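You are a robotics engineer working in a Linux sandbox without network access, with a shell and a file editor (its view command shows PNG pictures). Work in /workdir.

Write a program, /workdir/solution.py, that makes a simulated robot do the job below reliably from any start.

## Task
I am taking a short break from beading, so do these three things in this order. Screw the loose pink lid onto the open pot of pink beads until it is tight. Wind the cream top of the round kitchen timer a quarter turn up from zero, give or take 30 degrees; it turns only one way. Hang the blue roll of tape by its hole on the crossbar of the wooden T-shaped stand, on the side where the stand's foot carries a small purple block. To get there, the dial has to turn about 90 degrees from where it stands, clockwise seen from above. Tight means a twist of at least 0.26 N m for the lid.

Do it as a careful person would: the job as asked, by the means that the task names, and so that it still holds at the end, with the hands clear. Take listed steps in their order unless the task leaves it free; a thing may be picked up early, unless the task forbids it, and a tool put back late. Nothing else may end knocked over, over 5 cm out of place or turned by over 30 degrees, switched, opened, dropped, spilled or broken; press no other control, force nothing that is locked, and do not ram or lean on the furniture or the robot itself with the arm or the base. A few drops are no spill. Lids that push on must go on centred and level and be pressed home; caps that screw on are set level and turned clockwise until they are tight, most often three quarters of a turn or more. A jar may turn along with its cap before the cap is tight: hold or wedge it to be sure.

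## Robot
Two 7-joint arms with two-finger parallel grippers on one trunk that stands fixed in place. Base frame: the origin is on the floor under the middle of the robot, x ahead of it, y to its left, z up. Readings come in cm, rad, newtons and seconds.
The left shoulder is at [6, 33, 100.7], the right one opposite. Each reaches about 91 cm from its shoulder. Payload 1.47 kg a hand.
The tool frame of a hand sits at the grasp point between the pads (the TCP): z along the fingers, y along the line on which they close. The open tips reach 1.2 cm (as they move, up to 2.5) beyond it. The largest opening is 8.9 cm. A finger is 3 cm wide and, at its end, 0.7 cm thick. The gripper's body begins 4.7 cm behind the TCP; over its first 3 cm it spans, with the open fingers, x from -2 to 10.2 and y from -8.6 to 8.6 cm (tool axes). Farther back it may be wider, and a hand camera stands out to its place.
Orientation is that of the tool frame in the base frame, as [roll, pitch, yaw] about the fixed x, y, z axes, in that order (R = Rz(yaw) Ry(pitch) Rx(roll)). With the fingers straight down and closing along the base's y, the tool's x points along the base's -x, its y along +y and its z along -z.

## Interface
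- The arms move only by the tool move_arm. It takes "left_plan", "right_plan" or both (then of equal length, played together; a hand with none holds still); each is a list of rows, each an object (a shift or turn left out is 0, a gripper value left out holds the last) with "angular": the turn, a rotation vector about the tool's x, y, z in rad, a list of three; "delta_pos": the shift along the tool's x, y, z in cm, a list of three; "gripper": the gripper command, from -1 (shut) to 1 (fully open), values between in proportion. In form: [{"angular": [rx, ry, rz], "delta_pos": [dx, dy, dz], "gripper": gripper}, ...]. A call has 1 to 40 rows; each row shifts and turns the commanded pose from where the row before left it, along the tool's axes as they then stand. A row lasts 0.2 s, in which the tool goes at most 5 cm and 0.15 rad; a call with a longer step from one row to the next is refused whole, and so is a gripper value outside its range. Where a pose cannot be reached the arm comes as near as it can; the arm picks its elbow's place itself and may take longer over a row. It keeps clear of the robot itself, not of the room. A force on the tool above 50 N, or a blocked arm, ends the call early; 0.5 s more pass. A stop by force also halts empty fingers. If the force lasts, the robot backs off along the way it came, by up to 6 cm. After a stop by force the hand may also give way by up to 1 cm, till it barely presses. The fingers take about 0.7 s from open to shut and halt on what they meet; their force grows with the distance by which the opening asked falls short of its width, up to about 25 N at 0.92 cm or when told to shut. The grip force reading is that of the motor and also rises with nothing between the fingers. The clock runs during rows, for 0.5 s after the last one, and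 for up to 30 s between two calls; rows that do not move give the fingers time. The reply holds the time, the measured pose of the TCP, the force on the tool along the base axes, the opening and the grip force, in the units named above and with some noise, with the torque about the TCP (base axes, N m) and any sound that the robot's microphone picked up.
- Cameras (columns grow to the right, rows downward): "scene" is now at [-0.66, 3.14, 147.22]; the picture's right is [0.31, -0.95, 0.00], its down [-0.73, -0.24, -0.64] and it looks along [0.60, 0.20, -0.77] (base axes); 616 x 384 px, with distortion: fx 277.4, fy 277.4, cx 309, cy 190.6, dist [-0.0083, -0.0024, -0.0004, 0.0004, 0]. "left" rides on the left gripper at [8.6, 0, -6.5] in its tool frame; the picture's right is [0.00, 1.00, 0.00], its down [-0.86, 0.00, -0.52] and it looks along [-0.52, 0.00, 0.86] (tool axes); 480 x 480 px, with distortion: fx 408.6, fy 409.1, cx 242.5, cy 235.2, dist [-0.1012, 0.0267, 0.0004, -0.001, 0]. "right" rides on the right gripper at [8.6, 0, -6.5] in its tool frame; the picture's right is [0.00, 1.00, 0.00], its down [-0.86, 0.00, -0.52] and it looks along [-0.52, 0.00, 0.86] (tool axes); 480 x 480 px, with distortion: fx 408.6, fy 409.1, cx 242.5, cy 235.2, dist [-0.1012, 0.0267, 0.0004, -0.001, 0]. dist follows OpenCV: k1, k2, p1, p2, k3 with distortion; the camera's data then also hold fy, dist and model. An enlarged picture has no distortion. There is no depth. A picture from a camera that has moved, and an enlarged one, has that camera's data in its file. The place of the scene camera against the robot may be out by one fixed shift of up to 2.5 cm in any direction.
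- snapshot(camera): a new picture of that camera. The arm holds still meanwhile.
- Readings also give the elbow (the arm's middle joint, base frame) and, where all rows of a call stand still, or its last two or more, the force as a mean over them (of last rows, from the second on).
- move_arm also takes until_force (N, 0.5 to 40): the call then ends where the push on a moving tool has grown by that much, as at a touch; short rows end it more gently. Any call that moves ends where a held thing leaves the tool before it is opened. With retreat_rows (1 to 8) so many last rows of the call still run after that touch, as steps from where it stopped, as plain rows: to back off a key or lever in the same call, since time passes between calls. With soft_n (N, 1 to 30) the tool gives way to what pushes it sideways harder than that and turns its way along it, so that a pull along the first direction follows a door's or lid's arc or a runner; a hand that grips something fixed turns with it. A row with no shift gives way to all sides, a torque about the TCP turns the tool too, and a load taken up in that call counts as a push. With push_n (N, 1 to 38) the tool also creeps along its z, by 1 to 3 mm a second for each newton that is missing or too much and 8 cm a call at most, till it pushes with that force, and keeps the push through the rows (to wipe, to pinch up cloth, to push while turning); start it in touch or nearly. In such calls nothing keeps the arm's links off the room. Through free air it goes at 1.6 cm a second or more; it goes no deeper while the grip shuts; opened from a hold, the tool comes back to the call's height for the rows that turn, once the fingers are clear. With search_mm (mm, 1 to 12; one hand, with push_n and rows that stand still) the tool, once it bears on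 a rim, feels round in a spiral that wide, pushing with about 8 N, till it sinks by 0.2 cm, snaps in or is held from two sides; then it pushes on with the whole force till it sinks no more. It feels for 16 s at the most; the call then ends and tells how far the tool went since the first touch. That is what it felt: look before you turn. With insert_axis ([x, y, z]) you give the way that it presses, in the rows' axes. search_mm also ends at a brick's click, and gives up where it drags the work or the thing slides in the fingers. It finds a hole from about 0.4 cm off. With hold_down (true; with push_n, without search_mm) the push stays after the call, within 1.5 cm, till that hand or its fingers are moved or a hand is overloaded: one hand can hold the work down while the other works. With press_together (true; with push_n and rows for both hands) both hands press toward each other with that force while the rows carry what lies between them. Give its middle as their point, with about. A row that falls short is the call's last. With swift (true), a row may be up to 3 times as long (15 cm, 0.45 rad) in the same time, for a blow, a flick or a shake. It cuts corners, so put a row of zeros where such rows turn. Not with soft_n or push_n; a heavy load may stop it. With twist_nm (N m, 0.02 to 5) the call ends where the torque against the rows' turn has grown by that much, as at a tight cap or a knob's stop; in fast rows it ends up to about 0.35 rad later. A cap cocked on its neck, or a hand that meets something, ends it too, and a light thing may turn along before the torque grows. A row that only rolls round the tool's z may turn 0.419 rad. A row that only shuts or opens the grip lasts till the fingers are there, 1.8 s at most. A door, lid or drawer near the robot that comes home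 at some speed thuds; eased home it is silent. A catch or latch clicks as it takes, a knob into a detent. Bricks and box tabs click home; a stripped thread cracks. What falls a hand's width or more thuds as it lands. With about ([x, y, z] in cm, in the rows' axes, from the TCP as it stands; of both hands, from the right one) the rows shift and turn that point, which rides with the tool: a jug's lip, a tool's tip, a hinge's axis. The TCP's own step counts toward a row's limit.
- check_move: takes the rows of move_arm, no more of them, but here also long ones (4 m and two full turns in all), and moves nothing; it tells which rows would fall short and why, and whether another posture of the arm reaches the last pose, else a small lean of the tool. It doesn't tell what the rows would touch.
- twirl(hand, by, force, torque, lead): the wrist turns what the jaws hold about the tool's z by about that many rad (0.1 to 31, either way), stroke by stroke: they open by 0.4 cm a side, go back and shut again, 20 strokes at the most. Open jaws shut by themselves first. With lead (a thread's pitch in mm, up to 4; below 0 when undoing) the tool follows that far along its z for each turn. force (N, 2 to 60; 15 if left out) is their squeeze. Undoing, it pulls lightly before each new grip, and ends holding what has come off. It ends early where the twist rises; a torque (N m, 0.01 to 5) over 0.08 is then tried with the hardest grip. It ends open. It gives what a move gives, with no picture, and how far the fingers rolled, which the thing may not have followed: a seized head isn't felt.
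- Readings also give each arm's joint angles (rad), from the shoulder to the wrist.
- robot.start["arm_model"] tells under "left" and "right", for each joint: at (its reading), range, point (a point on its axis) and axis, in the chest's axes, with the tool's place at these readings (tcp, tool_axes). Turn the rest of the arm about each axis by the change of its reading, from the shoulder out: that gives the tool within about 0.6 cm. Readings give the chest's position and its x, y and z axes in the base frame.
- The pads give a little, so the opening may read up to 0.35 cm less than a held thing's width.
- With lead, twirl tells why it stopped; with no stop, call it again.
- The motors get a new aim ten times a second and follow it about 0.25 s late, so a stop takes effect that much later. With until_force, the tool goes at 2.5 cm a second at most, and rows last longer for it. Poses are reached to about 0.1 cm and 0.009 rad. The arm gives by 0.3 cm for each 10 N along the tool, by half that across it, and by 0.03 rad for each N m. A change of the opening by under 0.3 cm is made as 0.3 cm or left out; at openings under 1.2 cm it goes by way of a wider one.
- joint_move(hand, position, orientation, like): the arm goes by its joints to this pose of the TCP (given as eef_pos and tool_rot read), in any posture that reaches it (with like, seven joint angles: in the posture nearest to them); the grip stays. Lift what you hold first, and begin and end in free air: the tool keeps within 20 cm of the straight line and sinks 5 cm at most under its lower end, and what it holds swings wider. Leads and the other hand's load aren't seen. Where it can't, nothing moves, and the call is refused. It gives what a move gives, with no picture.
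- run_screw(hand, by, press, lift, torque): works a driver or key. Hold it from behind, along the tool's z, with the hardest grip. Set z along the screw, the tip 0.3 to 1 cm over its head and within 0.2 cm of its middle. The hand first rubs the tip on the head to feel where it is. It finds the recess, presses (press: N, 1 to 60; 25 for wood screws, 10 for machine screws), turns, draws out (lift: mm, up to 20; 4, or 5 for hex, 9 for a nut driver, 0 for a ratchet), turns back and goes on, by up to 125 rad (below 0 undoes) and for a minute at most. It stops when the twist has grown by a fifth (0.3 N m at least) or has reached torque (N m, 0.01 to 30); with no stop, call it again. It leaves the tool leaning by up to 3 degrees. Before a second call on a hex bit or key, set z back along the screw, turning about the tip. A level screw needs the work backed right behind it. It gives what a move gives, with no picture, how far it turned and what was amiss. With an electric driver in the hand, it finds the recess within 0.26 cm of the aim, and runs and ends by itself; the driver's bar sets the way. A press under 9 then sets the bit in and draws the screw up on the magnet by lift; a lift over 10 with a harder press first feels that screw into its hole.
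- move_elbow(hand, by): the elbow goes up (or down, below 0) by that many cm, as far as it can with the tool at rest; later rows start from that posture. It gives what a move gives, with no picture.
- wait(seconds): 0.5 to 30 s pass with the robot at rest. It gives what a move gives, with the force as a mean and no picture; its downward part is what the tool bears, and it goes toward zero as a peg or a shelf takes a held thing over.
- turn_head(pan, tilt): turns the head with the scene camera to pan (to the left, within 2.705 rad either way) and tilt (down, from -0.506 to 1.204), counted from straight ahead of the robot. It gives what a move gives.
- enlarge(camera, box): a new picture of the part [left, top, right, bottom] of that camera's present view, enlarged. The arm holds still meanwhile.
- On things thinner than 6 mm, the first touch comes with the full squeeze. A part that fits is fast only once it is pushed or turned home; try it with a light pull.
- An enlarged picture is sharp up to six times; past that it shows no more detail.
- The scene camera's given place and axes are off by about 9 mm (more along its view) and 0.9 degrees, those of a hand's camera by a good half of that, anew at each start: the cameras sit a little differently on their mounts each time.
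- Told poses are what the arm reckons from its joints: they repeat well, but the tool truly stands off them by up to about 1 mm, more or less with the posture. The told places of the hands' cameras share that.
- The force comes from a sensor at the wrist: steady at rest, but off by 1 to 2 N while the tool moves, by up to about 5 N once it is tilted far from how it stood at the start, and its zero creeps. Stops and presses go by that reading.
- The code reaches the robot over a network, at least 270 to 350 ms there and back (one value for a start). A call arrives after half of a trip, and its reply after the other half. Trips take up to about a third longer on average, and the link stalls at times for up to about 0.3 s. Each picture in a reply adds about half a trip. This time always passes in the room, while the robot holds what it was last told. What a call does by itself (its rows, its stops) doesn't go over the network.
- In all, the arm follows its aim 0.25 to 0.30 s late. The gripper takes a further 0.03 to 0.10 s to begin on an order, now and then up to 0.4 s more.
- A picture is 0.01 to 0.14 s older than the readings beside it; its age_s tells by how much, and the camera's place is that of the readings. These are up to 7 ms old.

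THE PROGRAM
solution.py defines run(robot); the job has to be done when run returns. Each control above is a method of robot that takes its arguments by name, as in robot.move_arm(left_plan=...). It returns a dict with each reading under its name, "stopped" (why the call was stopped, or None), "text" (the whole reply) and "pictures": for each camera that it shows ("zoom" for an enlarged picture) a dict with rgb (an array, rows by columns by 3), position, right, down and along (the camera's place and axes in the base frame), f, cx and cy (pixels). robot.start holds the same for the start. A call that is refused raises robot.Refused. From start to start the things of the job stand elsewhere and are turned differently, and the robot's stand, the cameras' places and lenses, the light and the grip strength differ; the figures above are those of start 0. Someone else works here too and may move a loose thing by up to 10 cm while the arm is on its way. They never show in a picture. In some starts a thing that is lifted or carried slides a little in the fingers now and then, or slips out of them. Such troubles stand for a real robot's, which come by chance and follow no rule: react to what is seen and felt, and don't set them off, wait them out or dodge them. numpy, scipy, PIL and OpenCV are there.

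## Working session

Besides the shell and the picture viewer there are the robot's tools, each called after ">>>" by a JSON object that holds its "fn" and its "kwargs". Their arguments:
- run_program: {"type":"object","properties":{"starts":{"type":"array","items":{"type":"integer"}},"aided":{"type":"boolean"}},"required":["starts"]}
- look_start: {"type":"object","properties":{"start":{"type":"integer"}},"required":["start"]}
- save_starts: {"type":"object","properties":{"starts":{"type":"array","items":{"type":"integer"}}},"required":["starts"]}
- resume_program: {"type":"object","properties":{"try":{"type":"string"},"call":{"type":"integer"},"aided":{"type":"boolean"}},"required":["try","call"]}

Start 0 reads:
time_s: 0.0
left_eef_pos: [36.0, 15.39, 112.28]
left_tool_rot: [-3.141, 0.0, 3.141]
left_ft_force: [0.0, 0.0, 0.0]
left_torque: [0.0, 0.0, 0.0]
left_finger_gap: 8.87
left_grasp_force: 0.0
left_joint angles: [1.058, -0.464, -0.386, 1.997, -0.169, 1.578, -2.433]
left_elbow: [3.41, 41.6, 129.09]
right_eef_pos: [36.36, -14.55, 111.36]
right_tool_rot: [-3.141, 0.002, -3.141]
right_ft_force: [0.0, 0.0, 0.0]
right_torque: [0.0, 0.0, 0.0]
right_finger_gap: 8.87
right_grasp_force: 0.0
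right_joint angles: [1.042, -0.44, -0.372, 2.011, -0.155, 1.543, -2.435]
right_elbow: [3.61, -40.89, 129.3]
chest position: [0.01, 0.0, 100.68]
chest axes: [[1.0, 0.0, 0.0], [0.0, 1.0, 0.0], [0.0, 0.0, 1.0]]
head pan, tilt: [0.318, 0.883]
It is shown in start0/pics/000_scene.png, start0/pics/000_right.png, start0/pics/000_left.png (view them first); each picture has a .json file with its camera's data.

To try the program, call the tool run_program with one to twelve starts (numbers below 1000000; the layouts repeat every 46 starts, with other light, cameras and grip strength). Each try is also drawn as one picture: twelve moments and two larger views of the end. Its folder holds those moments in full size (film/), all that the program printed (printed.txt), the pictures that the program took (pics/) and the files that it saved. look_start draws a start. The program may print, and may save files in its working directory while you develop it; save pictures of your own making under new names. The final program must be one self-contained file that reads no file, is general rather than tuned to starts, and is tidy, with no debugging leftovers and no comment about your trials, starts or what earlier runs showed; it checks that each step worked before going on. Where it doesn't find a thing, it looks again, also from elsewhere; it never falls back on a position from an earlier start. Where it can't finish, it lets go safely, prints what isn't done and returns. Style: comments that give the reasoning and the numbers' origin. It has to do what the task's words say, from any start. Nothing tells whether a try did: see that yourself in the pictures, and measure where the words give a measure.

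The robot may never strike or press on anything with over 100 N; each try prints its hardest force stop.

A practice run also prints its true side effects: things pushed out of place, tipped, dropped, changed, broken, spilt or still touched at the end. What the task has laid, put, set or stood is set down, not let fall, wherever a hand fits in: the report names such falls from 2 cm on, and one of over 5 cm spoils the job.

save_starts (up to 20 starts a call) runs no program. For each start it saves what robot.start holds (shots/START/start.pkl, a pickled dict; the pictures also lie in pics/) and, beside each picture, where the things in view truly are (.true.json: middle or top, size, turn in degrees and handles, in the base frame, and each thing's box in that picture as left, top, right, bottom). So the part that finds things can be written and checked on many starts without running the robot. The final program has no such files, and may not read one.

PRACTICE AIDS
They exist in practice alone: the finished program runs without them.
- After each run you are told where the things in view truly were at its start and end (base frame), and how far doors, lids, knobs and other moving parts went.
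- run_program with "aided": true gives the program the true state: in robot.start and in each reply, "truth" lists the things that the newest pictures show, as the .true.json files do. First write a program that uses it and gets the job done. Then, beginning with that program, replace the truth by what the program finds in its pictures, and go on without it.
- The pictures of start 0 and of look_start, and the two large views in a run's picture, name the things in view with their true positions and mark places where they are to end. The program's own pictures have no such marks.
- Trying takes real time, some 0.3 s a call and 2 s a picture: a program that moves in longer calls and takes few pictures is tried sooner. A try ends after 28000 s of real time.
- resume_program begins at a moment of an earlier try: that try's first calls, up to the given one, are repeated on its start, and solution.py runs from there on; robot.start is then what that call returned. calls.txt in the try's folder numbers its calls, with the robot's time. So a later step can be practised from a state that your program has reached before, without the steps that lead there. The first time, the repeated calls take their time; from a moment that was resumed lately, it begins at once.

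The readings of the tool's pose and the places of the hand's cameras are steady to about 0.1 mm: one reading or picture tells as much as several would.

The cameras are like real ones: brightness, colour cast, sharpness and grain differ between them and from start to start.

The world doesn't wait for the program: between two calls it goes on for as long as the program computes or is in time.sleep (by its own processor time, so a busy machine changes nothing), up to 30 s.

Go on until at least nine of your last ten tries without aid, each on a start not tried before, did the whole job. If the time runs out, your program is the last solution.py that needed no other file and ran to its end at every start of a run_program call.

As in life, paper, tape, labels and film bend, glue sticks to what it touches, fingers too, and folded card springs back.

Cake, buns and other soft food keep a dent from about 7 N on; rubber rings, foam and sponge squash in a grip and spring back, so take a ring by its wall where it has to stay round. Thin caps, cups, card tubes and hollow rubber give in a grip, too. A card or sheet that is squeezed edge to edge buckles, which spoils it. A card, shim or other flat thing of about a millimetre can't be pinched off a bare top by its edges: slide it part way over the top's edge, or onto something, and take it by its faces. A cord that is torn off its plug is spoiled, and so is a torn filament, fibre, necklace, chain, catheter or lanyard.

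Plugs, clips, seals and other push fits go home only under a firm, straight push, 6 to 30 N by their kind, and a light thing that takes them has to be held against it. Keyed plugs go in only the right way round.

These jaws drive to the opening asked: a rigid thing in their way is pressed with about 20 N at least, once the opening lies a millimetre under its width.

```bash
cd /workdir; ls -laR . | head -50; cat start0/pics/*.json; nproc; free -g; python3 -c "import numpy, scipy, cv2, PIL; print(numpy.__version__, scipy.__version__, cv2.__version__, PIL.__version__)"; python3 --version
```

```text
.:
total 16
drwxr-xr-x  4 agent agent 4096 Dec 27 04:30 .
drwxr-xr-x 22 root  root  4096 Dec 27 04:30 ..
drwxr-xr-x  2 agent agent 4096 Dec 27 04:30 pics
drwxr-xr-x  3 agent agent 4096 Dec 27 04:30 start0

./pics:
total 8
drwxr-xr-x 2 agent agent 4096 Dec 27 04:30 .
drwxr-xr-x 4 agent agent 4096 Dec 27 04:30 ..

./start0:
total 12
drwxr-xr-x 3 agent agent 4096 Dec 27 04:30 .
drwxr-xr-x 4 agent agent 4096 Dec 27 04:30 ..
drwxr-xr-x 2 agent agent 4096 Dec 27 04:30 pics

./start0/pics:
total 892
drwxr-xr-x 2 agent agent   4096 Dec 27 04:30 .
drwxr-xr-x 3 agent agent   4096 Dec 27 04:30 ..
-rw-r--r-- 1 agent agent    271 Jan  1  1970 000_left.json
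-rw-r--r-- 1 agent agent 321833 Jan  1  1970 000_left.png
-rw-r--r-- 1 agent agent    271 Jan  1  1970 000_right.json
-rw-r--r-- 1 agent agent 275365 Jan  1  1970 000_right.png
-rw-r--r-- 1 agent agent    275 Jan  1  1970 000_scene.json
-rw-r--r-- 1 agent agent 290675 Jan  1  1970 000_scene.png
{"position": [27.44, 15.3, 118.74], "right": [0.0012, 1.0, 0.0007], "down": [0.8561, -0.0013, 0.5168], "along": [0.5168, -0.0001, -0.8561], "f": 408.6, "cx": 242.5, "cy": 235.2, "fy": 409.1, "dist": [-0.1012, 0.0267, 0.0004, -0.001, 0], "model": "radial", "age_s": 0.088}{"position": [27.58, -14.54, 117.95], "right": [0.0014, 1.0, 0.001], "down": [0.8556, -0.0017, 0.5177], "along": [0.5177, 0.0001, -0.8556], "f": 408.6, "cx": 242.5, "cy": 235.2, "fy": 409.1, "dist": [-0.1012, 0.0267, 0.0004, -0.001, 0], "model": "radial", "age_s": 0.098}{"position": [-0.66, 3.14, 147.22], "right": [0.3131, -0.9497, 0.0], "down": [-0.7335, -0.2418, -0.6353], "along": [0.6033, 0.1989, -0.7723], "f": 277.4, "cx": 309.0, "cy": 190.6, "fy": 277.4, "dist": [-0.0083, -0.0024, -0.0004, 0.0004, 0], "model": "radial", "age_s": 0.098}2
               total        used        free      shared  buff/cache   available
Mem:               3           0           3           0           0           3
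Swap:              0           0           0
2.3.5 1.16.1 4.12.0 12.3.0
Python 3.13.15
```

View /workdir/start0/pics/000_scene.png

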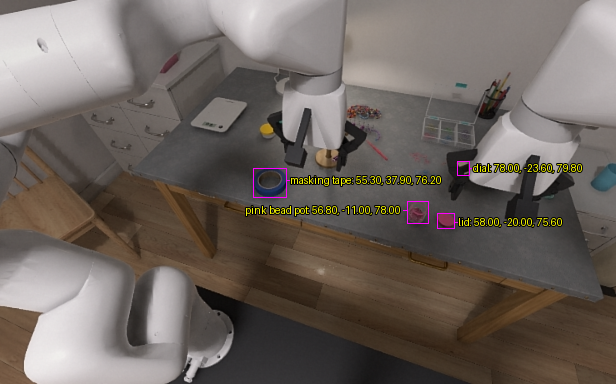

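View /workdir/start0/pics/000_right.png

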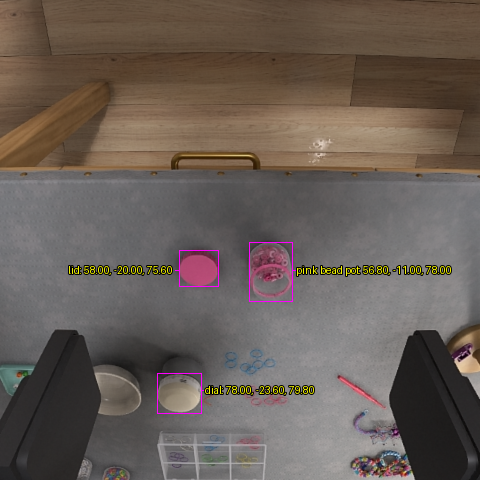

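View /workdir/start0/pics/000_left.png

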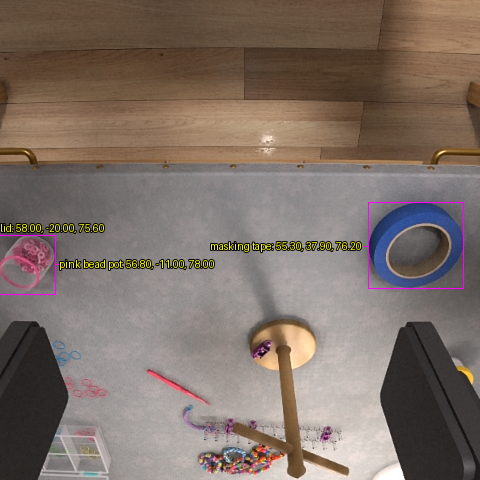

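>>> {"fn": "save_starts", "kwargs": {"starts": [0,1,2,3,4,5,6,7,8,9,10,11,12,13,14,15,16,17,18,19]}}

```text
shots/0: start.pkl, pics/000_scene.true.json, pics/000_right.true.json, pics/000_left.true.json
shots/1: start.pkl, pics/000_scene.true.json, pics/000_right.true.json, pics/000_left.true.json
shots/2: start.pkl, pics/000_scene.true.json, pics/000_right.true.json, pics/000_left.true.json
shots/3: start.pkl, pics/000_scene.true.json, pics/000_right.true.json, pics/000_left.true.json
shots/4: start.pkl, pics/000_scene.true.json, pics/000_right.true.json, pics/000_left.true.json
shots/5: start.pkl, pics/000_scene.true.json, pics/000_right.true.json, pics/000_left.true.json
shots/6: start.pkl, pics/000_scene.true.json, pics/000_right.true.json, pics/000_left.true.json
shots/7: start.pkl, pics/000_scene.true.json, pics/000_right.true.json, pics/000_left.true.json
shots/8: start.pkl, pics/000_scene.true.json, pics/000_right.true.json, pics/000_left.true.json
shots/9: start.pkl, pics/000_scene.true.json, pics/000_right.true.json, pics/000_left.true.json
shots/10: start.pkl, pics/000_scene.true.json, pics/000_right.true.json, pics/000_left.true.json
shots/11: start.pkl, pics/000_scene.true.json, pics/000_right.true.json, pics/000_left.true.json
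shots/12: start.pkl, pics/000_scene.true.json, pics/000_right.true.json, pics/000_left.true.json
shots/13: start.pkl, pics/000_scene.true.json, pics/000_right.true.json, pics/000_left.true.json
shots/14: start.pkl, pics/000_scene.true.json, pics/000_right.true.json, pics/000_left.true.json
shots/15: start.pkl, pics/000_scene.true.json, pics/000_right.true.json, pics/000_left.true.json
shots/16: start.pkl, pics/000_scene.true.json, pics/000_right.true.json, pics/000_left.true.json
shots/17: start.pkl, pics/000_scene.true.json, pics/000_right.true.json, pics/000_left.true.json
shots/18: start.pkl, pics/000_scene.true.json, pics/000_right.true.json, pics/000_left.true.json
shots/19: start.pkl, pics/000_scene.true.json, pics/000_right.true.json, pics/000_left.true.json
```

>>> {"fn": "look_start", "kwargs": {"start": 1}}

```text
time_s: 0.0
left_eef_pos: [37.81, 26.61, 109.44]
left_tool_rot: [3.142, 0.002, 3.14]
left_ft_force: [0.0, 0.0, 0.0]
left_torque: [0.0, 0.0, 0.0]
left_finger_gap: 8.88
left_grasp_force: 0.1
left_joint angles: [1.442, -0.871, -0.745, 2.114, -0.553, 1.719, -2.33]
left_elbow: [6.99, 53.19, 122.5]
right_eef_pos: [38.88, -55.84, 106.38]
right_tool_rot: [3.141, 0.0, -3.141]
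right_ft_force: [0.0, 0.0, 0.0]
right_torque: [0.0, 0.0, 0.0]
right_finger_gap: 8.88
right_grasp_force: 0.1
right_joint angles: [-0.92, -0.278, 0.271, 2.039, 0.075, 1.372, 2.466]
right_elbow: [5.21, -29.59, 130.3]
chest position: [0.0, -0.01, 100.69]
chest axes: [[1.0, -0.0002, 0.0], [0.0002, 1.0, 0.0], [0.0, 0.0, 1.0]]
head pan, tilt: [0.384, 0.656]
pictures: runs/002_start1/pics/000_scene.png, runs/002_start1/pics/000_right.png, runs/002_start1/pics/000_left.png
```

```bash
cd /workdir; cat shots/0/pics/*.true.json; python3 - <<'E'
import pickle
d=pickle.load(open('shots/0/start.pkl','rb'))
for k,v in d.items():
    if k=='pictures':
        for c,p in v.items(): print(c,{a:(b if a!='rgb' else b.shape) for a,b in p.items()})
    else: print(k,repr(v))
E
```

```text
{"time_s": 0.0, "things": [{"name": "pink bead pot", "centre": [56.8, -11.0, 78.0], "size": [5.2, 5.2, 6.0], "yaw": -99.0, "tilt": 0, "foot_top_z": [75.0, 81.0], "box": [-3, 235, 55, 294]}, {"name": "dial", "centre": [78.0, -23.6, 79.8], "moves": "turns", "axis": [0.0, 0.0, -1.0], "pivot": [78.0, -23.6, 78.9], "now": 0.0, "shut_open": [0.0, 355.0]}, {"name": "masking tape", "centre": [55.3, 37.9, 76.2], "size": [11.2, 11.2, 2.5], "yaw": 43.0, "tilt": 0, "foot_top_z": [75.0, 77.5], "box": [368, 202, 463, 288]}, {"name": "stand's bar", "top": [70.7, 18.2, 92.8], "size": [6.0, 1.2], "yaw": -126.0}, {"name": "lid", "centre": [58.0, -20.0, 75.6], "size": [4.9, 4.9, 1.2], "yaw": -90.0, "tilt": 0, "foot_top_z": [75.0, 76.2], "box": [-11, 255, -8, 270]}]}{"time_s": 0.0, "things": [{"name": "pink bead pot", "centre": [56.8, -11.0, 78.0], "size": [5.2, 5.2, 6.0], "yaw": -99.0, "tilt": 0, "foot_top_z": [75.0, 81.0], "box": [249, 242, 292, 301]}, {"name": "dial", "centre": [78.0, -23.6, 79.8], "moves": "turns", "axis":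 [0.0, 0.0, -1.0], "pivot": [78.0, -23.6, 78.9], "now": 0.0, "shut_open": [0.0, 355.0], "box": [157, 373, 201, 413]}, {"name": "masking tape", "centre": [55.3, 37.9, 76.2], "size": [11.2, 11.2, 2.5], "yaw": 43.0, "tilt": 0, "foot_top_z": [75.0, 77.5]}, {"name": "stand's bar", "top": [70.7, 18.2, 92.8], "size": [6.0, 1.2], "yaw": -126.0}, {"name": "lid", "centre": [58.0, -20.0, 75.6], "size": [4.9, 4.9, 1.2], "yaw": -90.0, "tilt": 0, "foot_top_z": [75.0, 76.2], "box": [179, 250, 218, 286]}]}{"time_s": 0.0, "things": [{"name": "pink bead pot", "centre": [56.8, -11.0, 78.0], "size": [5.2, 5.2, 6.0], "yaw": -99.0, "tilt": 0, "foot_top_z": [75.0, 81.0], "box": [407, 201, 428, 223]}, {"name": "dial", "centre": [78.0, -23.6, 79.8], "moves": "turns", "axis": [0.0, 0.0, -1.0], "pivot": [78.0, -23.6, 78.9], "now": 0.0, "shut_open": [0.0, 355.0], "box": [457, 161, 469, 175]}, {"name": "masking tape", "centre": [55.3, 37.9, 76.2], "size": [11.2, 11.2, 2.5], "yaw": 43.0, "tilt": 0, "foot_top_z": [75.0, 77.5], "box": [253, 168, 286, 197]}, {"name": "stand's bar", "top": [70.7, 18.2, 92.8], "size": [6.0, 1.2], "yaw": -126.0}, {"name": "lid", "centre": [58.0, -20.0, 75.6], "size": [4.9, 4.9, 1.2], "yaw": -90.0, "tilt": 0, "foot_top_z": [75.0, 76.2], "box": [437, 213, 454, 228]}]}stopped None
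text 'time_s: 0.0\nleft_eef_pos: [36.0, 15.39, 112.28]\nleft_tool_rot: [-3.141, 0.0, 3.141]\nleft_ft_force: [0.0, 0.0, 0.0]\nleft_torque: [0.0, 0.0, 0.0]\nleft_finger_gap: 8.87\nleft_grasp_force: 0.0\nleft_joint angles: [1.058, -0.464, -0.386, 1.997, -0.169, 1.578, -2.433]\nleft_elbow: [3.41, 41.6, 129.09]\nright_eef_pos: [36.36, -14.55, 111.36]\nright_tool_rot: [-3.141, 0.002, -3.141]\nright_ft_force: [0.0, 0.0, 0.0]\nright_torque: [0.0, 0.0, 0.0]\nright_finger_gap: 8.87\nright_grasp_force: 0.0\nright_joint angles: [1.042, -0.44, -0.372, 2.011, -0.155, 1.543, -2.435]\nright_elbow: [3.61, -40.89, 129.3]\nchest position: [0.01, 0.0, 100.68]\nchest axes: [[1.0, 0.0, 0.0], [0.0, 1.0, 0.0], [0.0, 0.0, 1.0]]\nhead pan, tilt: [0.318, 0.883]'
time_s 0.0
left_eef_pos [36.0, 15.39, 112.28]
left_tool_rot [-3.141, 0.0, 3.141]
left_ft_force [0.0, 0.0, 0.0]
left_torque [0.0, 0.0, 0.0]
left_finger_gap 8.87
left_grasp_force 0.0
left_joint angles [1.058, -0.464, -0.386, 1.997, -0.169, 1.578, -2.433]
left_elbow [3.41, 41.6, 129.09]
right_eef_pos [36.36, -14.55, 111.36]
right_tool_rot [-3.141, 0.002, -3.141]
right_ft_force [0.0, 0.0, 0.0]
right_torque [0.0, 0.0, 0.0]
right_finger_gap 8.87
right_grasp_force 0.0
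right_joint angles [1.042, -0.44, -0.372, 2.011, -0.155, 1.543, -2.435]
right_elbow [3.61, -40.89, 129.3]
chest position [0.01, 0.0, 100.68]
chest axes [[1.0, 0.0, 0.0], [0.0, 1.0, 0.0], [0.0, 0.0, 1.0]]
head pan, tilt [0.318, 0.883]
scene {'position': array([ -0.66,   3.14, 147.22]), 'right': array([ 0.3131, -0.9497,  0.    ]), 'down': array([-0.7335, -0.2418, -0.6353]), 'along': array([ 0.6033,  0.1989, -0.7723]), 'f': 277.4, 'cx': 309.0, 'cy': 190.6, 'fy': 277.4, 'dist': array([-0.0083, -0.0024, -0.0004,  0.0004,  0.    ]), 'model': 'radial', 'age_s': 0.098, 'rgb': (384, 616, 3)}
right {'position': array([ 27.58, -14.54, 117.95]), 'right': array([0.0014, 1.    , 0.001 ]), 'down': array([ 0.8556, -0.0017,  0.5177]), 'along': array([ 5.177e-01,  1.000e-04, -8.556e-01]), 'f': 408.6, 'cx': 242.5, 'cy': 235.2, 'fy': 409.1, 'dist': array([-0.1012,  0.0267,  0.0004, -0.001 ,  0.    ]), 'model': 'radial', 'age_s': 0.098, 'rgb': (480, 480, 3)}
left {'position': array([ 27.44,  15.3 , 118.74]), 'right': array([1.2e-03, 1.0e+00, 7.0e-04]), 'down': array([ 0.8561, -0.0013,  0.5168]), 'along': array([ 5.168e-01, -1.000e-04, -8.561e-01]), 'f': 408.6, 'cx': 242.5, 'cy': 235.2, 'fy': 409.1, 'dist': array([-0.1012,  0.0267,  0.0004, -0.001 ,  0.    ]), 'model': 'radial', 'age_s': 0.088, 'rgb': (480, 480, 3)}
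arm_model {'left': {'at': [1.05837, -0.46391, -0.38572, 1.99735, -0.16912, 1.57848, -2.43316], 'range': [[-3.05433, 3.05433], [-2.02458, 2.05949], [-3.05433, 3.05433], [-0.05236, 3.15905], [-3.05433, 3.05433], [-1.65806, 3.10669], [-3.05433, 3.05433]], 'point': [[6.0, 33.0, 0.0], [6.0, 33.0, 0.0], [-0.43, 44.43, 26.2], [3.43, 41.6, 28.38], [30.23, 20.34, 36.27], [30.23, 20.34, 36.27], [36.0, 15.39, 26.57]], 'axis': [[0.0, 0.0, -1.0], [0.8715, 0.4903, 0.0], [0.2194, -0.39, -0.8943], [0.6425, 0.7476, -0.1683], [-0.7592, 0.6508, -0.0073], [0.6509, 0.7592, 0.0], [0.0003, -0.0002, 1.0]], 'slides': [False, False, False, False, False, False, False], 'tcp': [36.0, 15.4, 11.59], 'tool_axes': [[-1.0, 0.0003, 0.0003], [0.0003, 1.0, 0.0002], [-0.0003, 0.0002, -1.0]]}, 'right': {'at': [1.04144, -0.44, -0.37193, 2.01062, -0.15603, 1.54357, -2.43526], 'range': [[-3.05433, 3.05433], [-2.02458, 2.05949], [-3.05433, 3.05433], [-0.05236, 3.15905], [-3.05433, 3.05433], [-1.65806, 3.10669], [-3.05433, 3.05433]], 'point': [[6.0, -33.0, 0.0], [6.0, -33.0, 0.0], [-0.3, -43.77, 26.51], [3.58, -40.92, 28.59], [30.56, -19.48, 35.35], [30.56, -19.48, 35.35], [36.35, -14.55, 25.66]], 'axis': [[0.0, 0.0, 1.0], [-0.8631, 0.505, 0.0], [-0.2151, -0.3676, 0.9048], [-0.638, 0.7543, 0.1548], [0.7606, 0.6487, -0.0262], [-0.6489, 0.7609, -0.0005], [0.0011, 0.0003, -1.0]], 'slides': [False, False, False, False, False, False, False], 'tcp': [36.37, -14.54, 10.68], 'tool_axes': [[-1.0, 0.0002, -0.0011], [0.0002, 1.0, 0.0003], [0.0011, 0.0003, -1.0]]}}
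```

View /workdir/runs/002_start1/pics/000_scene.png

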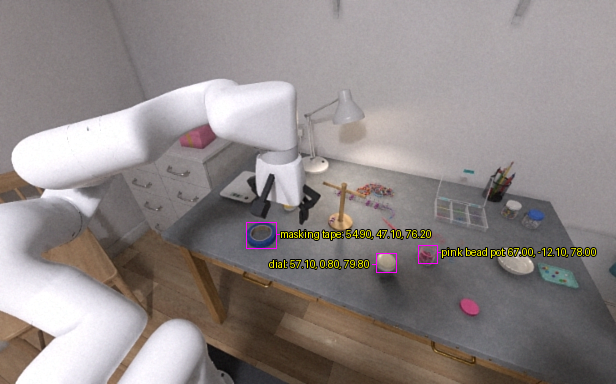

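```bash
cd /workdir; python3 - <<'E'
import json,pickle,numpy as np,cv2
for s in range(20):
    th={}
    for c in ['scene','left','right']:
        for t in json.load(open(f'shots/{s}/pics/000_{c}.true.json'))['things']:
            th[t['name']]=t
    d=pickle.load(open(f'shots/{s}/start.pkl','rb'))
    print(s,'L',d['left_eef_pos'],'R',d['right_eef_pos'],d['head pan, tilt'])
    for n,t in sorted(th.items()):
        print('    ',n,{k:v for k,v in t.items() if k not in('name','box','tilt','moves','axis')})
ims=[cv2.imread(f'shots/{s}/pics/000_scene.png') for s in range(20)]
print([i.shape for i in ims])
for k in range(0,20,6):
    g=ims[k:k+6]
    while len(g)<6: g.append(np.zeros_like(ims[0]))
    cv2.imwrite(f'pics/m{k}.png',np.vstack([np.hstack(g[i:i+2]) for i in (0,2,4)]))
E
```

```text
0 L [36.0, 15.39, 112.28] R [36.36, -14.55, 111.36] [0.318, 0.883]
     dial {'centre': [78.0, -23.6, 79.8], 'pivot': [78.0, -23.6, 78.9], 'now': 0.0, 'shut_open': [0.0, 355.0]}
     lid {'centre': [58.0, -20.0, 75.6], 'size': [4.9, 4.9, 1.2], 'yaw': -90.0, 'foot_top_z': [75.0, 76.2]}
     masking tape {'centre': [55.3, 37.9, 76.2], 'size': [11.2, 11.2, 2.5], 'yaw': 43.0, 'foot_top_z': [75.0, 77.5]}
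     pink bead pot {'centre': [56.8, -11.0, 78.0], 'size': [5.2, 5.2, 6.0], 'yaw': -99.0, 'foot_top_z': [75.0, 81.0]}
     stand's bar {'top': [70.7, 18.2, 92.8], 'size': [6.0, 1.2], 'yaw': -126.0}
1 L [37.81, 26.61, 109.44] R [38.88, -55.84, 106.38] [0.384, 0.656]
     dial {'centre': [57.1, 0.8, 79.8], 'pivot': [57.1, 0.8, 78.9], 'now': 0.0, 'shut_open': [0.0, 355.0]}
     masking tape {'centre': [54.9, 47.1, 76.2], 'size': [11.2, 11.2, 2.5], 'yaw': -153.0, 'foot_top_z': [75.0, 77.5]}
     pink bead pot {'centre': [67.0, -12.1, 78.0], 'size': [5.2, 5.2, 6.0], 'yaw': 79.0, 'foot_top_z': [75.0, 81.0]}
     stand's bar {'top': [74.6, 25.9, 92.8], 'size': [6.0, 1.2], 'yaw': 81.0}
2 L [43.48, 15.83, 106.52] R [41.04, -21.39, 108.46] [-0.209, 1.082]
     C-clip {'centre': [59.8, 21.2, 75.1], 'size': [1.1, 0.7, 0.2], 'yaw': -78.0, 'foot_top_z': [75.0, 75.2]}
     bracelet stand {'centre': [56.0, 6.8, 85.1], 'size': [17.0, 10.0, 20.3], 'yaw': 135.0, 'foot_top_z': [75.0, 95.3]}
     clip tub {'centre': [55.0, 29.5, 76.5], 'size': [5.8, 5.8, 2.9], 'yaw': -90.0, 'foot_top_z': [75.0, 77.9]}
     dial {'centre': [68.7, -19.5, 79.8], 'pivot': [68.7, -19.5, 78.9], 'now': 0.0, 'shut_open': [0.0, 355.0]}
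     lid {'centre': [55.0, 29.5, 77.8], 'size': [6.6, 6.6, 1.0], 'yaw': -90.0, 'foot_top_z': [77.3, 78.3]}
     loom base {'centre': [52.8, 7.6, 76.8], 'size': [1.4, 4.3, 0.9], 'yaw': 135.0, 'foot_top_z': [76.3, 77.2]}
     loose blue loom band {'centre': [53.1, -32.9, 75.1], 'corners': [[54.0, -32.9, 75.1], [52.7, -32.1, 75.1], [52.2, -32.8, 75.2], [53.4, -33.6, 75.2]], 'top_z': 75.3}
     masking tape {'centre': [37.9, 28.6, 76.2], 'size': [11.2, 11.2, 2.5], 'yaw': -170.0, 'foot_top_z': [75.0, 77.5]}
     pink bead pot {'centre': [37.5, -14.1, 78.0], 'size': [5.2, 5.2, 6.0], 'yaw': -94.0, 'foot_top_z': [75.0, 81.0]}
     stand's bar {'top': [52.4, 10.3, 92.8], 'size': [6.0, 1.2], 'yaw': 135.0}
3 L [37.48, 11.29, 110.37] R [33.97, -19.49, 111.94] [0.222, 1.011]
     bracelet stand {'centre': [40.3, 5.7, 85.1], 'size': [17.0, 10.0, 20.3], 'yaw': -128.0, 'foot_top_z': [75.0, 95.3]}
     dial {'centre': [70.1, -11.7, 79.8], 'pivot': [70.1, -11.7, 78.9], 'now': 0.0, 'shut_open': [0.0, 355.0]}
     lid {'centre': [33.0, -30.0, 75.6], 'size': [4.9, 4.9, 1.2], 'yaw': -90.0, 'foot_top_z': [75.0, 76.2]}
     loom base {'centre': [39.9, 2.4, 76.8], 'size': [1.4, 4.3, 0.9], 'yaw': -128.0, 'foot_top_z': [76.3, 77.2]}
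     loom hook {'centre': [58.8, -4.2, 75.3], 'size': [12.8, 0.8, 0.7], 'yaw': 48.0, 'foot_top_z': [75.0, 75.7]}
     loose blue loom band {'centre': [53.1, -22.9, 75.1], 'corners': [[54.0, -22.9, 75.1], [52.7, -22.1, 75.1], [52.2, -22.8, 75.2], [53.4, -23.6, 75.2]], 'top_z': 75.3}
     loose pink loom band {'centre': [57.9, -22.9, 75.1], 'corners': [[58.7, -22.8, 75.1], [57.6, -22.1, 75.1], [57.0, -22.8, 75.1], [58.2, -23.7, 75.1]], 'top_z': 75.1}
     masking tape {'centre': [33.9, 32.2, 76.2], 'size': [11.2, 11.2, 2.5], 'yaw': -3.0, 'foot_top_z': [75.0, 77.5]}
     pink bead pot {'centre': [43.9, -10.0, 78.0], 'size': [5.2, 5.2, 6.0], 'yaw': 113.0, 'foot_top_z': [75.0, 81.0]}
     stand's bar {'top': [37.2, 1.7, 92.8], 'size': [6.0, 1.2], 'yaw': -128.0}
4 L [38.15, 8.55, 110.98] R [40.37, -22.6, 108.42] [-0.037, 0.794]
     dial {'centre': [67.4, -6.2, 79.8], 'pivot': [67.4, -6.2, 78.9], 'now': 0.0, 'shut_open': [0.0, 355.0]}
     kitchen timer {'centre': [67.4, -6.2, 76.7], 'size': [6.2, 6.2, 3.4], 'yaw': 43.0, 'foot_top_z': [75.0, 78.4]}
     lid {'centre': [58.0, -25.0, 75.6], 'size': [4.9, 4.9, 1.2], 'yaw': -90.0, 'foot_top_z': [75.0, 76.2]}
     masking tape {'centre': [60.8, 35.7, 76.2], 'size': [11.2, 11.2, 2.5], 'yaw': 17.0, 'foot_top_z': [75.0, 77.5]}
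     pink bead pot {'centre': [65.4, -32.9, 78.0], 'size': [5.2, 5.2, 6.0], 'yaw': 115.0, 'foot_top_z': [75.0, 81.0]}
     stand's bar {'top': [73.7, 14.0, 92.8], 'size': [6.0, 1.2], 'yaw': -149.0}
5 L [36.06, 15.22, 112.66] R [37.79, -10.35, 108.49] [-0.021, 0.906]
     dial {'centre': [65.1, -32.4, 79.8], 'pivot': [65.1, -32.4, 78.9], 'now': 0.0, 'shut_open': [0.0, 355.0]}
     lid {'centre': [58.0, -30.0, 75.6], 'size': [4.9, 4.9, 1.2], 'yaw': -90.0, 'foot_top_z': [75.0, 76.2]}
     masking tape {'centre': [61.3, 33.2, 76.2], 'size': [11.2, 11.2, 2.5], 'yaw': -2.0, 'foot_top_z': [75.0, 77.5]}
     pink bead pot {'centre': [57.1, -2.0, 78.0], 'size': [5.2, 5.2, 6.0], 'yaw': 99.0, 'foot_top_z': [75.0, 81.0]}
     stand's bar {'top': [70.3, 18.5, 92.8], 'size': [6.0, 1.2], 'yaw': 58.0}
6 L [36.67, 13.77, 107.59] R [32.79, -62.77, 105.18] [-0.227, 0.717]
     dial {'centre': [58.3, -10.7, 79.8], 'pivot': [58.3, -10.7, 78.9], 'now': 0.0, 'shut_open': [0.0, 355.0]}
     kitchen timer {'centre': [58.3, -10.7, 76.7], 'size': [6.2, 6.2, 3.4], 'yaw': -169.0, 'foot_top_z': [75.0, 78.4]}
     masking tape {'centre': [53.1, 29.0, 76.2], 'size': [11.2, 11.2, 2.5], 'yaw': 91.0, 'foot_top_z': [75.0, 77.5]}
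     pink bead pot {'centre': [77.8, -30.8, 78.0], 'size': [5.2, 5.2, 6.0], 'yaw': 106.0, 'foot_top_z': [75.0, 81.0]}
     stand's bar {'top': [74.2, 15.6, 92.8], 'size': [6.0, 1.2], 'yaw': 173.0}
7 L [42.59, 18.2, 105.5] R [39.92, -23.47, 107.57] [0.094, 1.0]
     bracelet stand {'centre': [61.4, 8.1, 85.1], 'size': [17.0, 10.0, 20.3], 'yaw': -36.0, 'foot_top_z': [75.0, 95.3]}
     dial {'centre': [72.0, -9.7, 79.8], 'pivot': [72.0, -9.7, 78.9], 'now': 0.0, 'shut_open': [0.0, 355.0]}
     lid {'centre': [53.0, -25.0, 75.6], 'size': [4.9, 4.9, 1.2], 'yaw': -90.0, 'foot_top_z': [75.0, 76.2]}
     loom base {'centre': [64.7, 7.8, 76.8], 'size': [1.4, 4.3, 0.9], 'yaw': -36.0, 'foot_top_z': [76.3, 77.2]}
     loose blue loom band {'centre': [69.4, -17.2, 75.1], 'corners': [[70.0, -16.5, 75.1], [69.1, -16.4, 75.1], [68.7, -17.6, 75.1], [69.7, -18.0, 75.1]], 'top_z': 75.1}
     masking tape {'centre': [59.1, 27.7, 76.2], 'size': [11.2, 11.2, 2.5], 'yaw': -68.0, 'foot_top_z': [75.0, 77.5]}
     pink bead pot {'centre': [54.7, -14.2, 78.0], 'size': [5.2, 5.2, 6.0], 'yaw': -120.0, 'foot_top_z': [75.0, 81.0]}
     stand's bar {'top': [65.5, 5.2, 92.8], 'size': [6.0, 1.2], 'yaw': -36.0}
8 L [38.44, 7.39, 111.39] R [32.44, -21.93, 112.92] [0.232, 0.908]
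     bracelet stand {'centre': [63.5, 12.5, 85.1], 'size': [17.0, 10.0, 20.3], 'yaw': -168.0, 'foot_top_z': [75.0, 95.3]}
     dial {'centre': [67.8, -26.3, 79.8], 'pivot': [67.8, -26.3, 78.9], 'now': 0.0, 'shut_open': [0.0, 355.0]}
     loom base {'centre': [61.1, 10.3, 76.8], 'size': [1.4, 4.3, 0.9], 'yaw': -168.0, 'foot_top_z': [76.3, 77.2]}
     masking tape {'centre': [59.6, 44.5, 76.2], 'size': [11.2, 11.2, 2.5], 'yaw': -146.0, 'foot_top_z': [75.0, 77.5]}
     pink bead pot {'centre': [54.7, -32.9, 78.0], 'size': [5.2, 5.2, 6.0], 'yaw': -160.0, 'foot_top_z': [75.0, 81.0]}
     stand's bar {'top': [58.6, 11.5, 92.8], 'size': [6.0, 1.2], 'yaw': -168.0}
9 L [43.61, 15.54, 104.39] R [43.82, -68.15, 99.9] [0.124, 0.894]
     bead tray {'centre': [76.0, -53.5, 75.5], 'size': [10.0, 7.0, 1.1], 'yaw': -90.0, 'foot_top_z': [75.0, 76.1]}
     blue pony bead {'centre': [76.4, -50.8, 75.7], 'size': [0.9, 0.8, 0.6], 'yaw': -52.0, 'foot_top_z': [75.4, 76.0]}
     bracelet stand {'centre': [57.6, 9.7, 85.1], 'size': [17.0, 10.0, 20.3], 'yaw': 120.0, 'foot_top_z': [75.0, 95.3]}
     dial {'centre': [57.4, -5.7, 79.8], 'pivot': [57.4, -5.7, 78.9], 'now': 0.0, 'shut_open': [0.0, 355.0]}
     green pony bead {'centre': [74.1, -54.1, 75.7], 'size': [0.9, 0.8, 0.6], 'yaw': -58.0, 'foot_top_z': [75.4, 76.0]}
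     kitchen timer {'centre': [57.4, -5.7, 76.7], 'size': [6.2, 6.2, 3.4], 'yaw': -30.0, 'foot_top_z': [75.0, 78.4]}
     loom base {'centre': [54.8, 11.3, 76.8], 'size': [1.4, 4.3, 0.9], 'yaw': 120.0, 'foot_top_z': [76.3, 77.2]}
     masking tape {'centre': [50.4, 37.1, 76.2], 'size': [11.2, 11.2, 2.5], 'yaw': 60.0, 'foot_top_z': [75.0, 77.5]}
     orange pony bead {'centre': [74.4, -55.2, 75.7], 'size': [0.9, 0.8, 0.6], 'yaw': -38.0, 'foot_top_z': [75.4, 76.0]}
     pink bead pot {'centre': [62.3, -23.2, 78.0], 'size': [5.2, 5.2, 6.0], 'yaw': 136.0, 'foot_top_z': [75.0, 81.0]}
     purple pony bead {'centre': [75.2, -52.3, 75.7], 'size': [0.9, 0.8, 0.6], 'yaw': -66.0, 'foot_top_z': [75.4, 76.0]}
     red pony bead {'centre': [77.1, -53.8, 75.7], 'size': [0.9, 0.8, 0.6], 'yaw': -79.0, 'foot_top_z': [75.4, 76.0]}
     stand's bar {'top': [55.1, 14.0, 92.8], 'size': [6.0, 1.2], 'yaw': 120.0}
     white pony bead {'centre': [77.2, -56.6, 75.7], 'size': [0.9, 0.8, 0.6], 'yaw': -43.0, 'foot_top_z': [75.4, 76.0]}
10 L [41.78, 19.98, 104.6] R [36.19, -15.06, 108.7] [-0.052, 0.944]
     bracelet stand {'centre': [68.8, 5.7, 85.1], 'size': [17.0, 10.0, 20.3], 'yaw': -9.0, 'foot_top_z': [75.0, 95.3]}
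     dial {'centre': [59.3, -10.9, 79.8], 'pivot': [59.3, -10.9, 78.9], 'now': 0.0, 'shut_open': [0.0, 355.0]}
     kitchen timer {'centre': [59.3, -10.9, 76.7], 'size': [6.2, 6.2, 3.4], 'yaw': 75.0, 'foot_top_z': [75.0, 78.4]}
     lid {'centre': [58.0, -30.0, 75.6], 'size': [4.9, 4.9, 1.2], 'yaw': -90.0, 'foot_top_z': [75.0, 76.2]}
     loom base {'centre': [71.9, 6.9, 76.8], 'size': [1.4, 4.3, 0.9], 'yaw': -9.0, 'foot_top_z': [76.3, 77.2]}
     masking tape {'centre': [64.9, 24.3, 76.2], 'size': [11.2, 11.2, 2.5], 'yaw': 55.0, 'foot_top_z': [75.0, 77.5]}
     pink bead pot {'centre': [48.1, -4.1, 78.0], 'size': [5.2, 5.2, 6.0], 'yaw': -180.0, 'foot_top_z': [75.0, 81.0]}
     stand's bar {'top': [73.7, 4.9, 92.8], 'size': [6.0, 1.2], 'yaw': -9.0}
11 L [36.46, 14.25, 112.33] R [32.84, -62.7, 107.47] [-0.161, 0.792]
     dial {'centre': [59.4, -15.8, 79.8], 'pivot': [59.4, -15.8, 78.9], 'now': 0.0, 'shut_open': [0.0, 355.0]}
     masking tape {'centre': [60.7, 32.2, 76.2], 'size': [11.2, 11.2, 2.5], 'yaw': -5.0, 'foot_top_z': [75.0, 77.5]}
     pink bead pot {'centre': [63.5, -38.8, 78.0], 'size': [5.2, 5.2, 6.0], 'yaw': -52.0, 'foot_top_z': [75.0, 81.0]}
     stand's bar {'top': [77.8, 18.7, 92.8], 'size': [6.0, 1.2], 'yaw': 100.0}
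12 L [43.22, 16.61, 105.43] R [35.19, -17.19, 110.17] [0.377, 0.691]
     bracelet stand {'centre': [74.3, 17.6, 85.1], 'size': [17.0, 10.0, 20.3], 'yaw': -34.0, 'foot_top_z': [75.0, 95.3]}
     dial {'centre': [58.1, -16.8, 79.8], 'pivot': [58.1, -16.8, 78.9], 'now': 0.0, 'shut_open': [0.0, 355.0]}
     kitchen timer {'centre': [58.1, -16.8, 76.7], 'size': [6.2, 6.2, 3.4], 'yaw': -136.0, 'foot_top_z': [75.0, 78.4]}
     lid {'centre': [53.0, -30.0, 75.6], 'size': [4.9, 4.9, 1.2], 'yaw': -90.0, 'foot_top_z': [75.0, 76.2]}
     loom base {'centre': [77.6, 17.4, 76.8], 'size': [1.4, 4.3, 0.9], 'yaw': -34.0, 'foot_top_z': [76.3, 77.2]}
     masking tape {'centre': [56.2, 44.4, 76.2], 'size': [11.2, 11.2, 2.5], 'yaw': 150.0, 'foot_top_z': [75.0, 77.5]}
     pink bead pot {'centre': [53.8, -4.1, 78.0], 'size': [5.2, 5.2, 6.0], 'yaw': 89.0, 'foot_top_z': [75.0, 81.0]}
     stand's bar {'top': [78.4, 14.8, 92.8], 'size': [6.0, 1.2], 'yaw': -34.0}
13 L [36.5, 14.18, 109.26] R [41.32, -20.87, 104.49] [0.208, 0.935]
     dial {'centre': [81.9, -33.8, 79.8], 'pivot': [81.9, -33.8, 78.9], 'now': 0.0, 'shut_open': [0.0, 355.0]}
     lid {'centre': [63.0, -30.0, 75.6], 'size': [4.9, 4.9, 1.2], 'yaw': -90.0, 'foot_top_z': [75.0, 76.2]}
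     masking tape {'centre': [56.8, 23.4, 76.2], 'size': [11.2, 11.2, 2.5], 'yaw': 65.0, 'foot_top_z': [75.0, 77.5]}
     pink bead pot {'centre': [66.0, -11.5, 78.0], 'size': [5.2, 5.2, 6.0], 'yaw': -101.0, 'foot_top_z': [75.0, 81.0]}
     stand's bar {'top': [79.5, 8.8, 92.8], 'size': [6.0, 1.2], 'yaw': 4.0}
14 L [42.82, 17.56, 106.74] R [42.66, -17.91, 106.37] [-0.18, 0.866]
     bracelet stand {'centre': [58.6, 12.6, 85.1], 'size': [17.0, 10.0, 20.3], 'yaw': 86.0, 'foot_top_z': [75.0, 95.3]}
     dial {'centre': [75.6, 12.9, 79.8], 'pivot': [75.6, 12.9, 78.9], 'now': 0.0, 'shut_open': [0.0, 355.0]}
     kitchen timer {'centre': [75.6, 12.9, 76.7], 'size': [6.2, 6.2, 3.4], 'yaw': 71.0, 'foot_top_z': [75.0, 78.4]}
     lid {'centre': [53.0, -25.0, 75.6], 'size': [4.9, 4.9, 1.2], 'yaw': -90.0, 'foot_top_z': [75.0, 76.2]}
     loom base {'centre': [57.1, 15.5, 76.8], 'size': [1.4, 4.3, 0.9], 'yaw': 86.0, 'foot_top_z': [76.3, 77.2]}
     loose blue loom band {'centre': [73.1, -17.9, 75.1], 'corners': [[74.0, -17.9, 75.1], [72.8, -17.1, 75.1], [72.2, -17.8, 75.2], [73.4, -18.6, 75.2]], 'top_z': 75.3}
     masking tape {'centre': [45.5, 16.5, 76.2], 'size': [11.2, 11.2, 2.5], 'yaw': 8.0, 'foot_top_z': [75.0, 77.5]}
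     pink bead pot {'centre': [53.2, -11.6, 78.0], 'size': [5.2, 5.2, 6.0], 'yaw': -41.0, 'foot_top_z': [75.0, 81.0]}
     stand's bar {'top': [58.9, 17.6, 92.8], 'size': [6.0, 1.2], 'yaw': 86.0}
     tool drawer {'centre': [59.2, -23.0, 65.1], 'handles': [[41.1, -23.0, 66.8]], 'now': 0.0, 'shut_open': [0.0, 28.0]}
15 L [42.48, 18.47, 105.92] R [46.23, -65.37, 110.25] [-0.187, 0.728]
     bracelet stand {'centre': [75.8, 21.9, 85.1], 'size': [17.0, 10.0, 20.3], 'yaw': 95.0, 'foot_top_z': [75.0, 95.3]}
     dial {'centre': [65.5, 6.5, 79.8], 'pivot': [65.5, 6.5, 78.9], 'now': 0.0, 'shut_open': [0.0, 355.0]}
     kitchen timer {'centre': [65.5, 6.5, 76.7], 'size': [6.2, 6.2, 3.4], 'yaw': -72.0, 'foot_top_z': [75.0, 78.4]}
     loom base {'centre': [73.9, 24.6, 76.8], 'size': [1.4, 4.3, 0.9], 'yaw': 95.0, 'foot_top_z': [76.3, 77.2]}
     masking tape {'centre': [48.1, 25.1, 76.2], 'size': [11.2, 11.2, 2.5], 'yaw': 21.0, 'foot_top_z': [75.0, 77.5]}
     pink bead pot {'centre': [65.7, -23.5, 78.0], 'size': [5.2, 5.2, 6.0], 'yaw': 149.0, 'foot_top_z': [75.0, 81.0]}
16 L [40.55, 22.29, 108.24] R [36.75, -13.55, 108.23] [0.286, 0.764]
     dial {'centre': [59.7, 1.9, 79.8], 'pivot': [59.7, 1.9, 78.9], 'now': 0.0, 'shut_open': [0.0, 355.0]}
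     kitchen timer {'centre': [59.7, 1.9, 76.7], 'size': [6.2, 6.2, 3.4], 'yaw': -44.0, 'foot_top_z': [75.0, 78.4]}
     lid {'centre': [63.0, -25.0, 75.6], 'size': [4.9, 4.9, 1.2], 'yaw': -90.0, 'foot_top_z': [75.0, 76.2]}
     masking tape {'centre': [67.3, 29.9, 76.2], 'size': [11.2, 11.2, 2.5], 'yaw': 109.0, 'foot_top_z': [75.0, 77.5]}
     pink bead pot {'centre': [54.4, -13.3, 78.0], 'size': [5.2, 5.2, 6.0], 'yaw': -159.0, 'foot_top_z': [75.0, 81.0]}
     stand's bar {'top': [82.5, 20.0, 92.8], 'size': [6.0, 1.2], 'yaw': -84.0}
17 L [41.39, 20.7, 104.91] R [45.32, -9.42, 103.34] [-0.105, 0.656]
     bracelet stand {'centre': [78.3, 19.0, 85.1], 'size': [17.0, 10.0, 20.3], 'yaw': 141.0, 'foot_top_z': [75.0, 95.3]}
     dial {'centre': [75.9, -30.0, 79.8], 'pivot': [75.9, -30.0, 78.9], 'now': 0.0, 'shut_open': [0.0, 355.0]}
     lid {'centre': [58.0, -25.0, 75.6], 'size': [4.9, 4.9, 1.2], 'yaw': -90.0, 'foot_top_z': [75.0, 76.2]}
     loom base {'centre': [75.1, 19.5, 76.8], 'size': [1.4, 4.3, 0.9], 'yaw': 141.0, 'foot_top_z': [76.3, 77.2]}
     loose blue loom band {'centre': [78.1, -17.9, 75.1], 'corners': [[79.0, -17.9, 75.1], [77.8, -17.1, 75.1], [77.2, -17.8, 75.2], [78.4, -18.6, 75.2]], 'top_z': 75.3}
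     masking tape {'centre': [67.3, 39.6, 76.2], 'size': [11.2, 11.2, 2.5], 'yaw': 56.0, 'foot_top_z': [75.0, 77.5]}
     pink bead pot {'centre': [58.0, 8.4, 78.0], 'size': [5.2, 5.2, 6.0], 'yaw': 143.0, 'foot_top_z': [75.0, 81.0]}
     stand's bar {'top': [74.4, 22.2, 92.8], 'size': [6.0, 1.2], 'yaw': 141.0}
     tool drawer {'centre': [64.2, -23.0, 65.1], 'handles': [[46.1, -23.0, 66.8]], 'now': 0.0, 'shut_open': [0.0, 28.0]}
18 L [42.47, 18.34, 105.16] R [44.76, -11.71, 103.95] [-0.044, 0.927]
     bracelet stand {'centre': [75.6, 17.3, 85.1], 'size': [17.0, 10.0, 20.3], 'yaw': 79.0, 'foot_top_z': [75.0, 95.3]}
     dial {'centre': [58.0, -1.8, 79.8], 'pivot': [58.0, -1.8, 78.9], 'now': 0.0, 'shut_open': [0.0, 355.0]}
     kitchen timer {'centre': [58.0, -1.8, 76.7], 'size': [6.2, 6.2, 3.4], 'yaw': 28.0, 'foot_top_z': [75.0, 78.4]}
     lid {'centre': [58.0, -25.0, 75.6], 'size': [4.9, 4.9, 1.2], 'yaw': -90.0, 'foot_top_z': [75.0, 76.2]}
     loom base {'centre': [74.5, 20.4, 76.8], 'size': [1.4, 4.3, 0.9], 'yaw': 79.0, 'foot_top_z': [76.3, 77.2]}
     loose blue loom band {'centre': [78.1, -17.9, 75.1], 'corners': [[79.0, -17.9, 75.1], [77.8, -17.1, 75.1], [77.2, -17.8, 75.2], [78.4, -18.6, 75.2]], 'top_z': 75.3}
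     masking tape {'centre': [66.2, 43.1, 76.2], 'size': [11.2, 11.2, 2.5], 'yaw': 158.0, 'foot_top_z': [75.0, 77.5]}
     pink bead pot {'centre': [66.3, -18.2, 78.0], 'size': [5.2, 5.2, 6.0], 'yaw': 89.0, 'foot_top_z': [75.0, 81.0]}
     stand's bar {'top': [76.5, 22.2, 92.8], 'size': [6.0, 1.2], 'yaw': 79.0}
     tool drawer {'centre': [64.2, -23.0, 65.1], 'handles': [[46.1, -23.0, 66.8]], 'now': 0.0, 'shut_open': [0.0, 28.0]}
19 L [46.01, 4.96, 99.89] R [42.57, -31.52, 104.06] [0.056, 1.068]
     bracelet stand {'centre': [58.2, -2.2, 85.1], 'size': [17.0, 10.0, 20.3], 'yaw': 88.0, 'foot_top_z': [75.0, 95.3]}
     dial {'centre': [77.7, -26.4, 79.8], 'pivot': [77.7, -26.4, 78.9], 'now': 0.0, 'shut_open': [0.0, 355.0]}
     kitchen timer {'centre': [77.7, -26.4, 76.7], 'size': [6.2, 6.2, 3.4], 'yaw': 80.0, 'foot_top_z': [75.0, 78.4]}
     lid {'centre': [58.0, -25.0, 75.6], 'size': [4.9, 4.9, 1.2], 'yaw': -90.0, 'foot_top_z': [75.0, 76.2]}
     loom base {'centre': [56.6, 0.7, 76.8], 'size': [1.4, 4.3, 0.9], 'yaw': 88.0, 'foot_top_z': [76.3, 77.2]}
     loom hook {'centre': [83.8, 0.8, 75.3], 'size': [12.8, 0.8, 0.7], 'yaw': 48.0, 'foot_top_z': [75.0, 75.7]}
     loose blue loom band {'centre': [74.9, -21.0, 75.1], 'corners': [[75.7, -20.7, 75.1], [75.0, -20.2, 75.1], [74.1, -21.1, 75.1], [75.0, -21.8, 75.1]], 'top_z': 75.1}
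     masking tape {'centre': [52.0, 26.2, 76.2], 'size': [11.2, 11.2, 2.5], 'yaw': 168.0, 'foot_top_z': [75.0, 77.5]}
     pink bead pot {'centre': [56.5, -38.7, 78.0], 'size': [5.2, 5.2, 6.0], 'yaw': -18.0, 'foot_top_z': [75.0, 81.0]}
     stand's bar {'top': [58.4, 2.8, 92.8], 'size': [6.0, 1.2], 'yaw': 88.0}
[(384, 616, 3), (384, 616, 3), (384, 616, 3), (384, 616, 3), (384, 616, 3), (384, 616, 3), (384, 616, 3), (384, 616, 3), (384, 616, 3), (384, 616, 3), (384, 616, 3), (384, 616, 3), (384, 616, 3), (384, 616, 3), (384, 616, 3), (384, 616, 3), (384, 616, 3), (384, 616, 3), (384, 616, 3), (384, 616, 3)]
```

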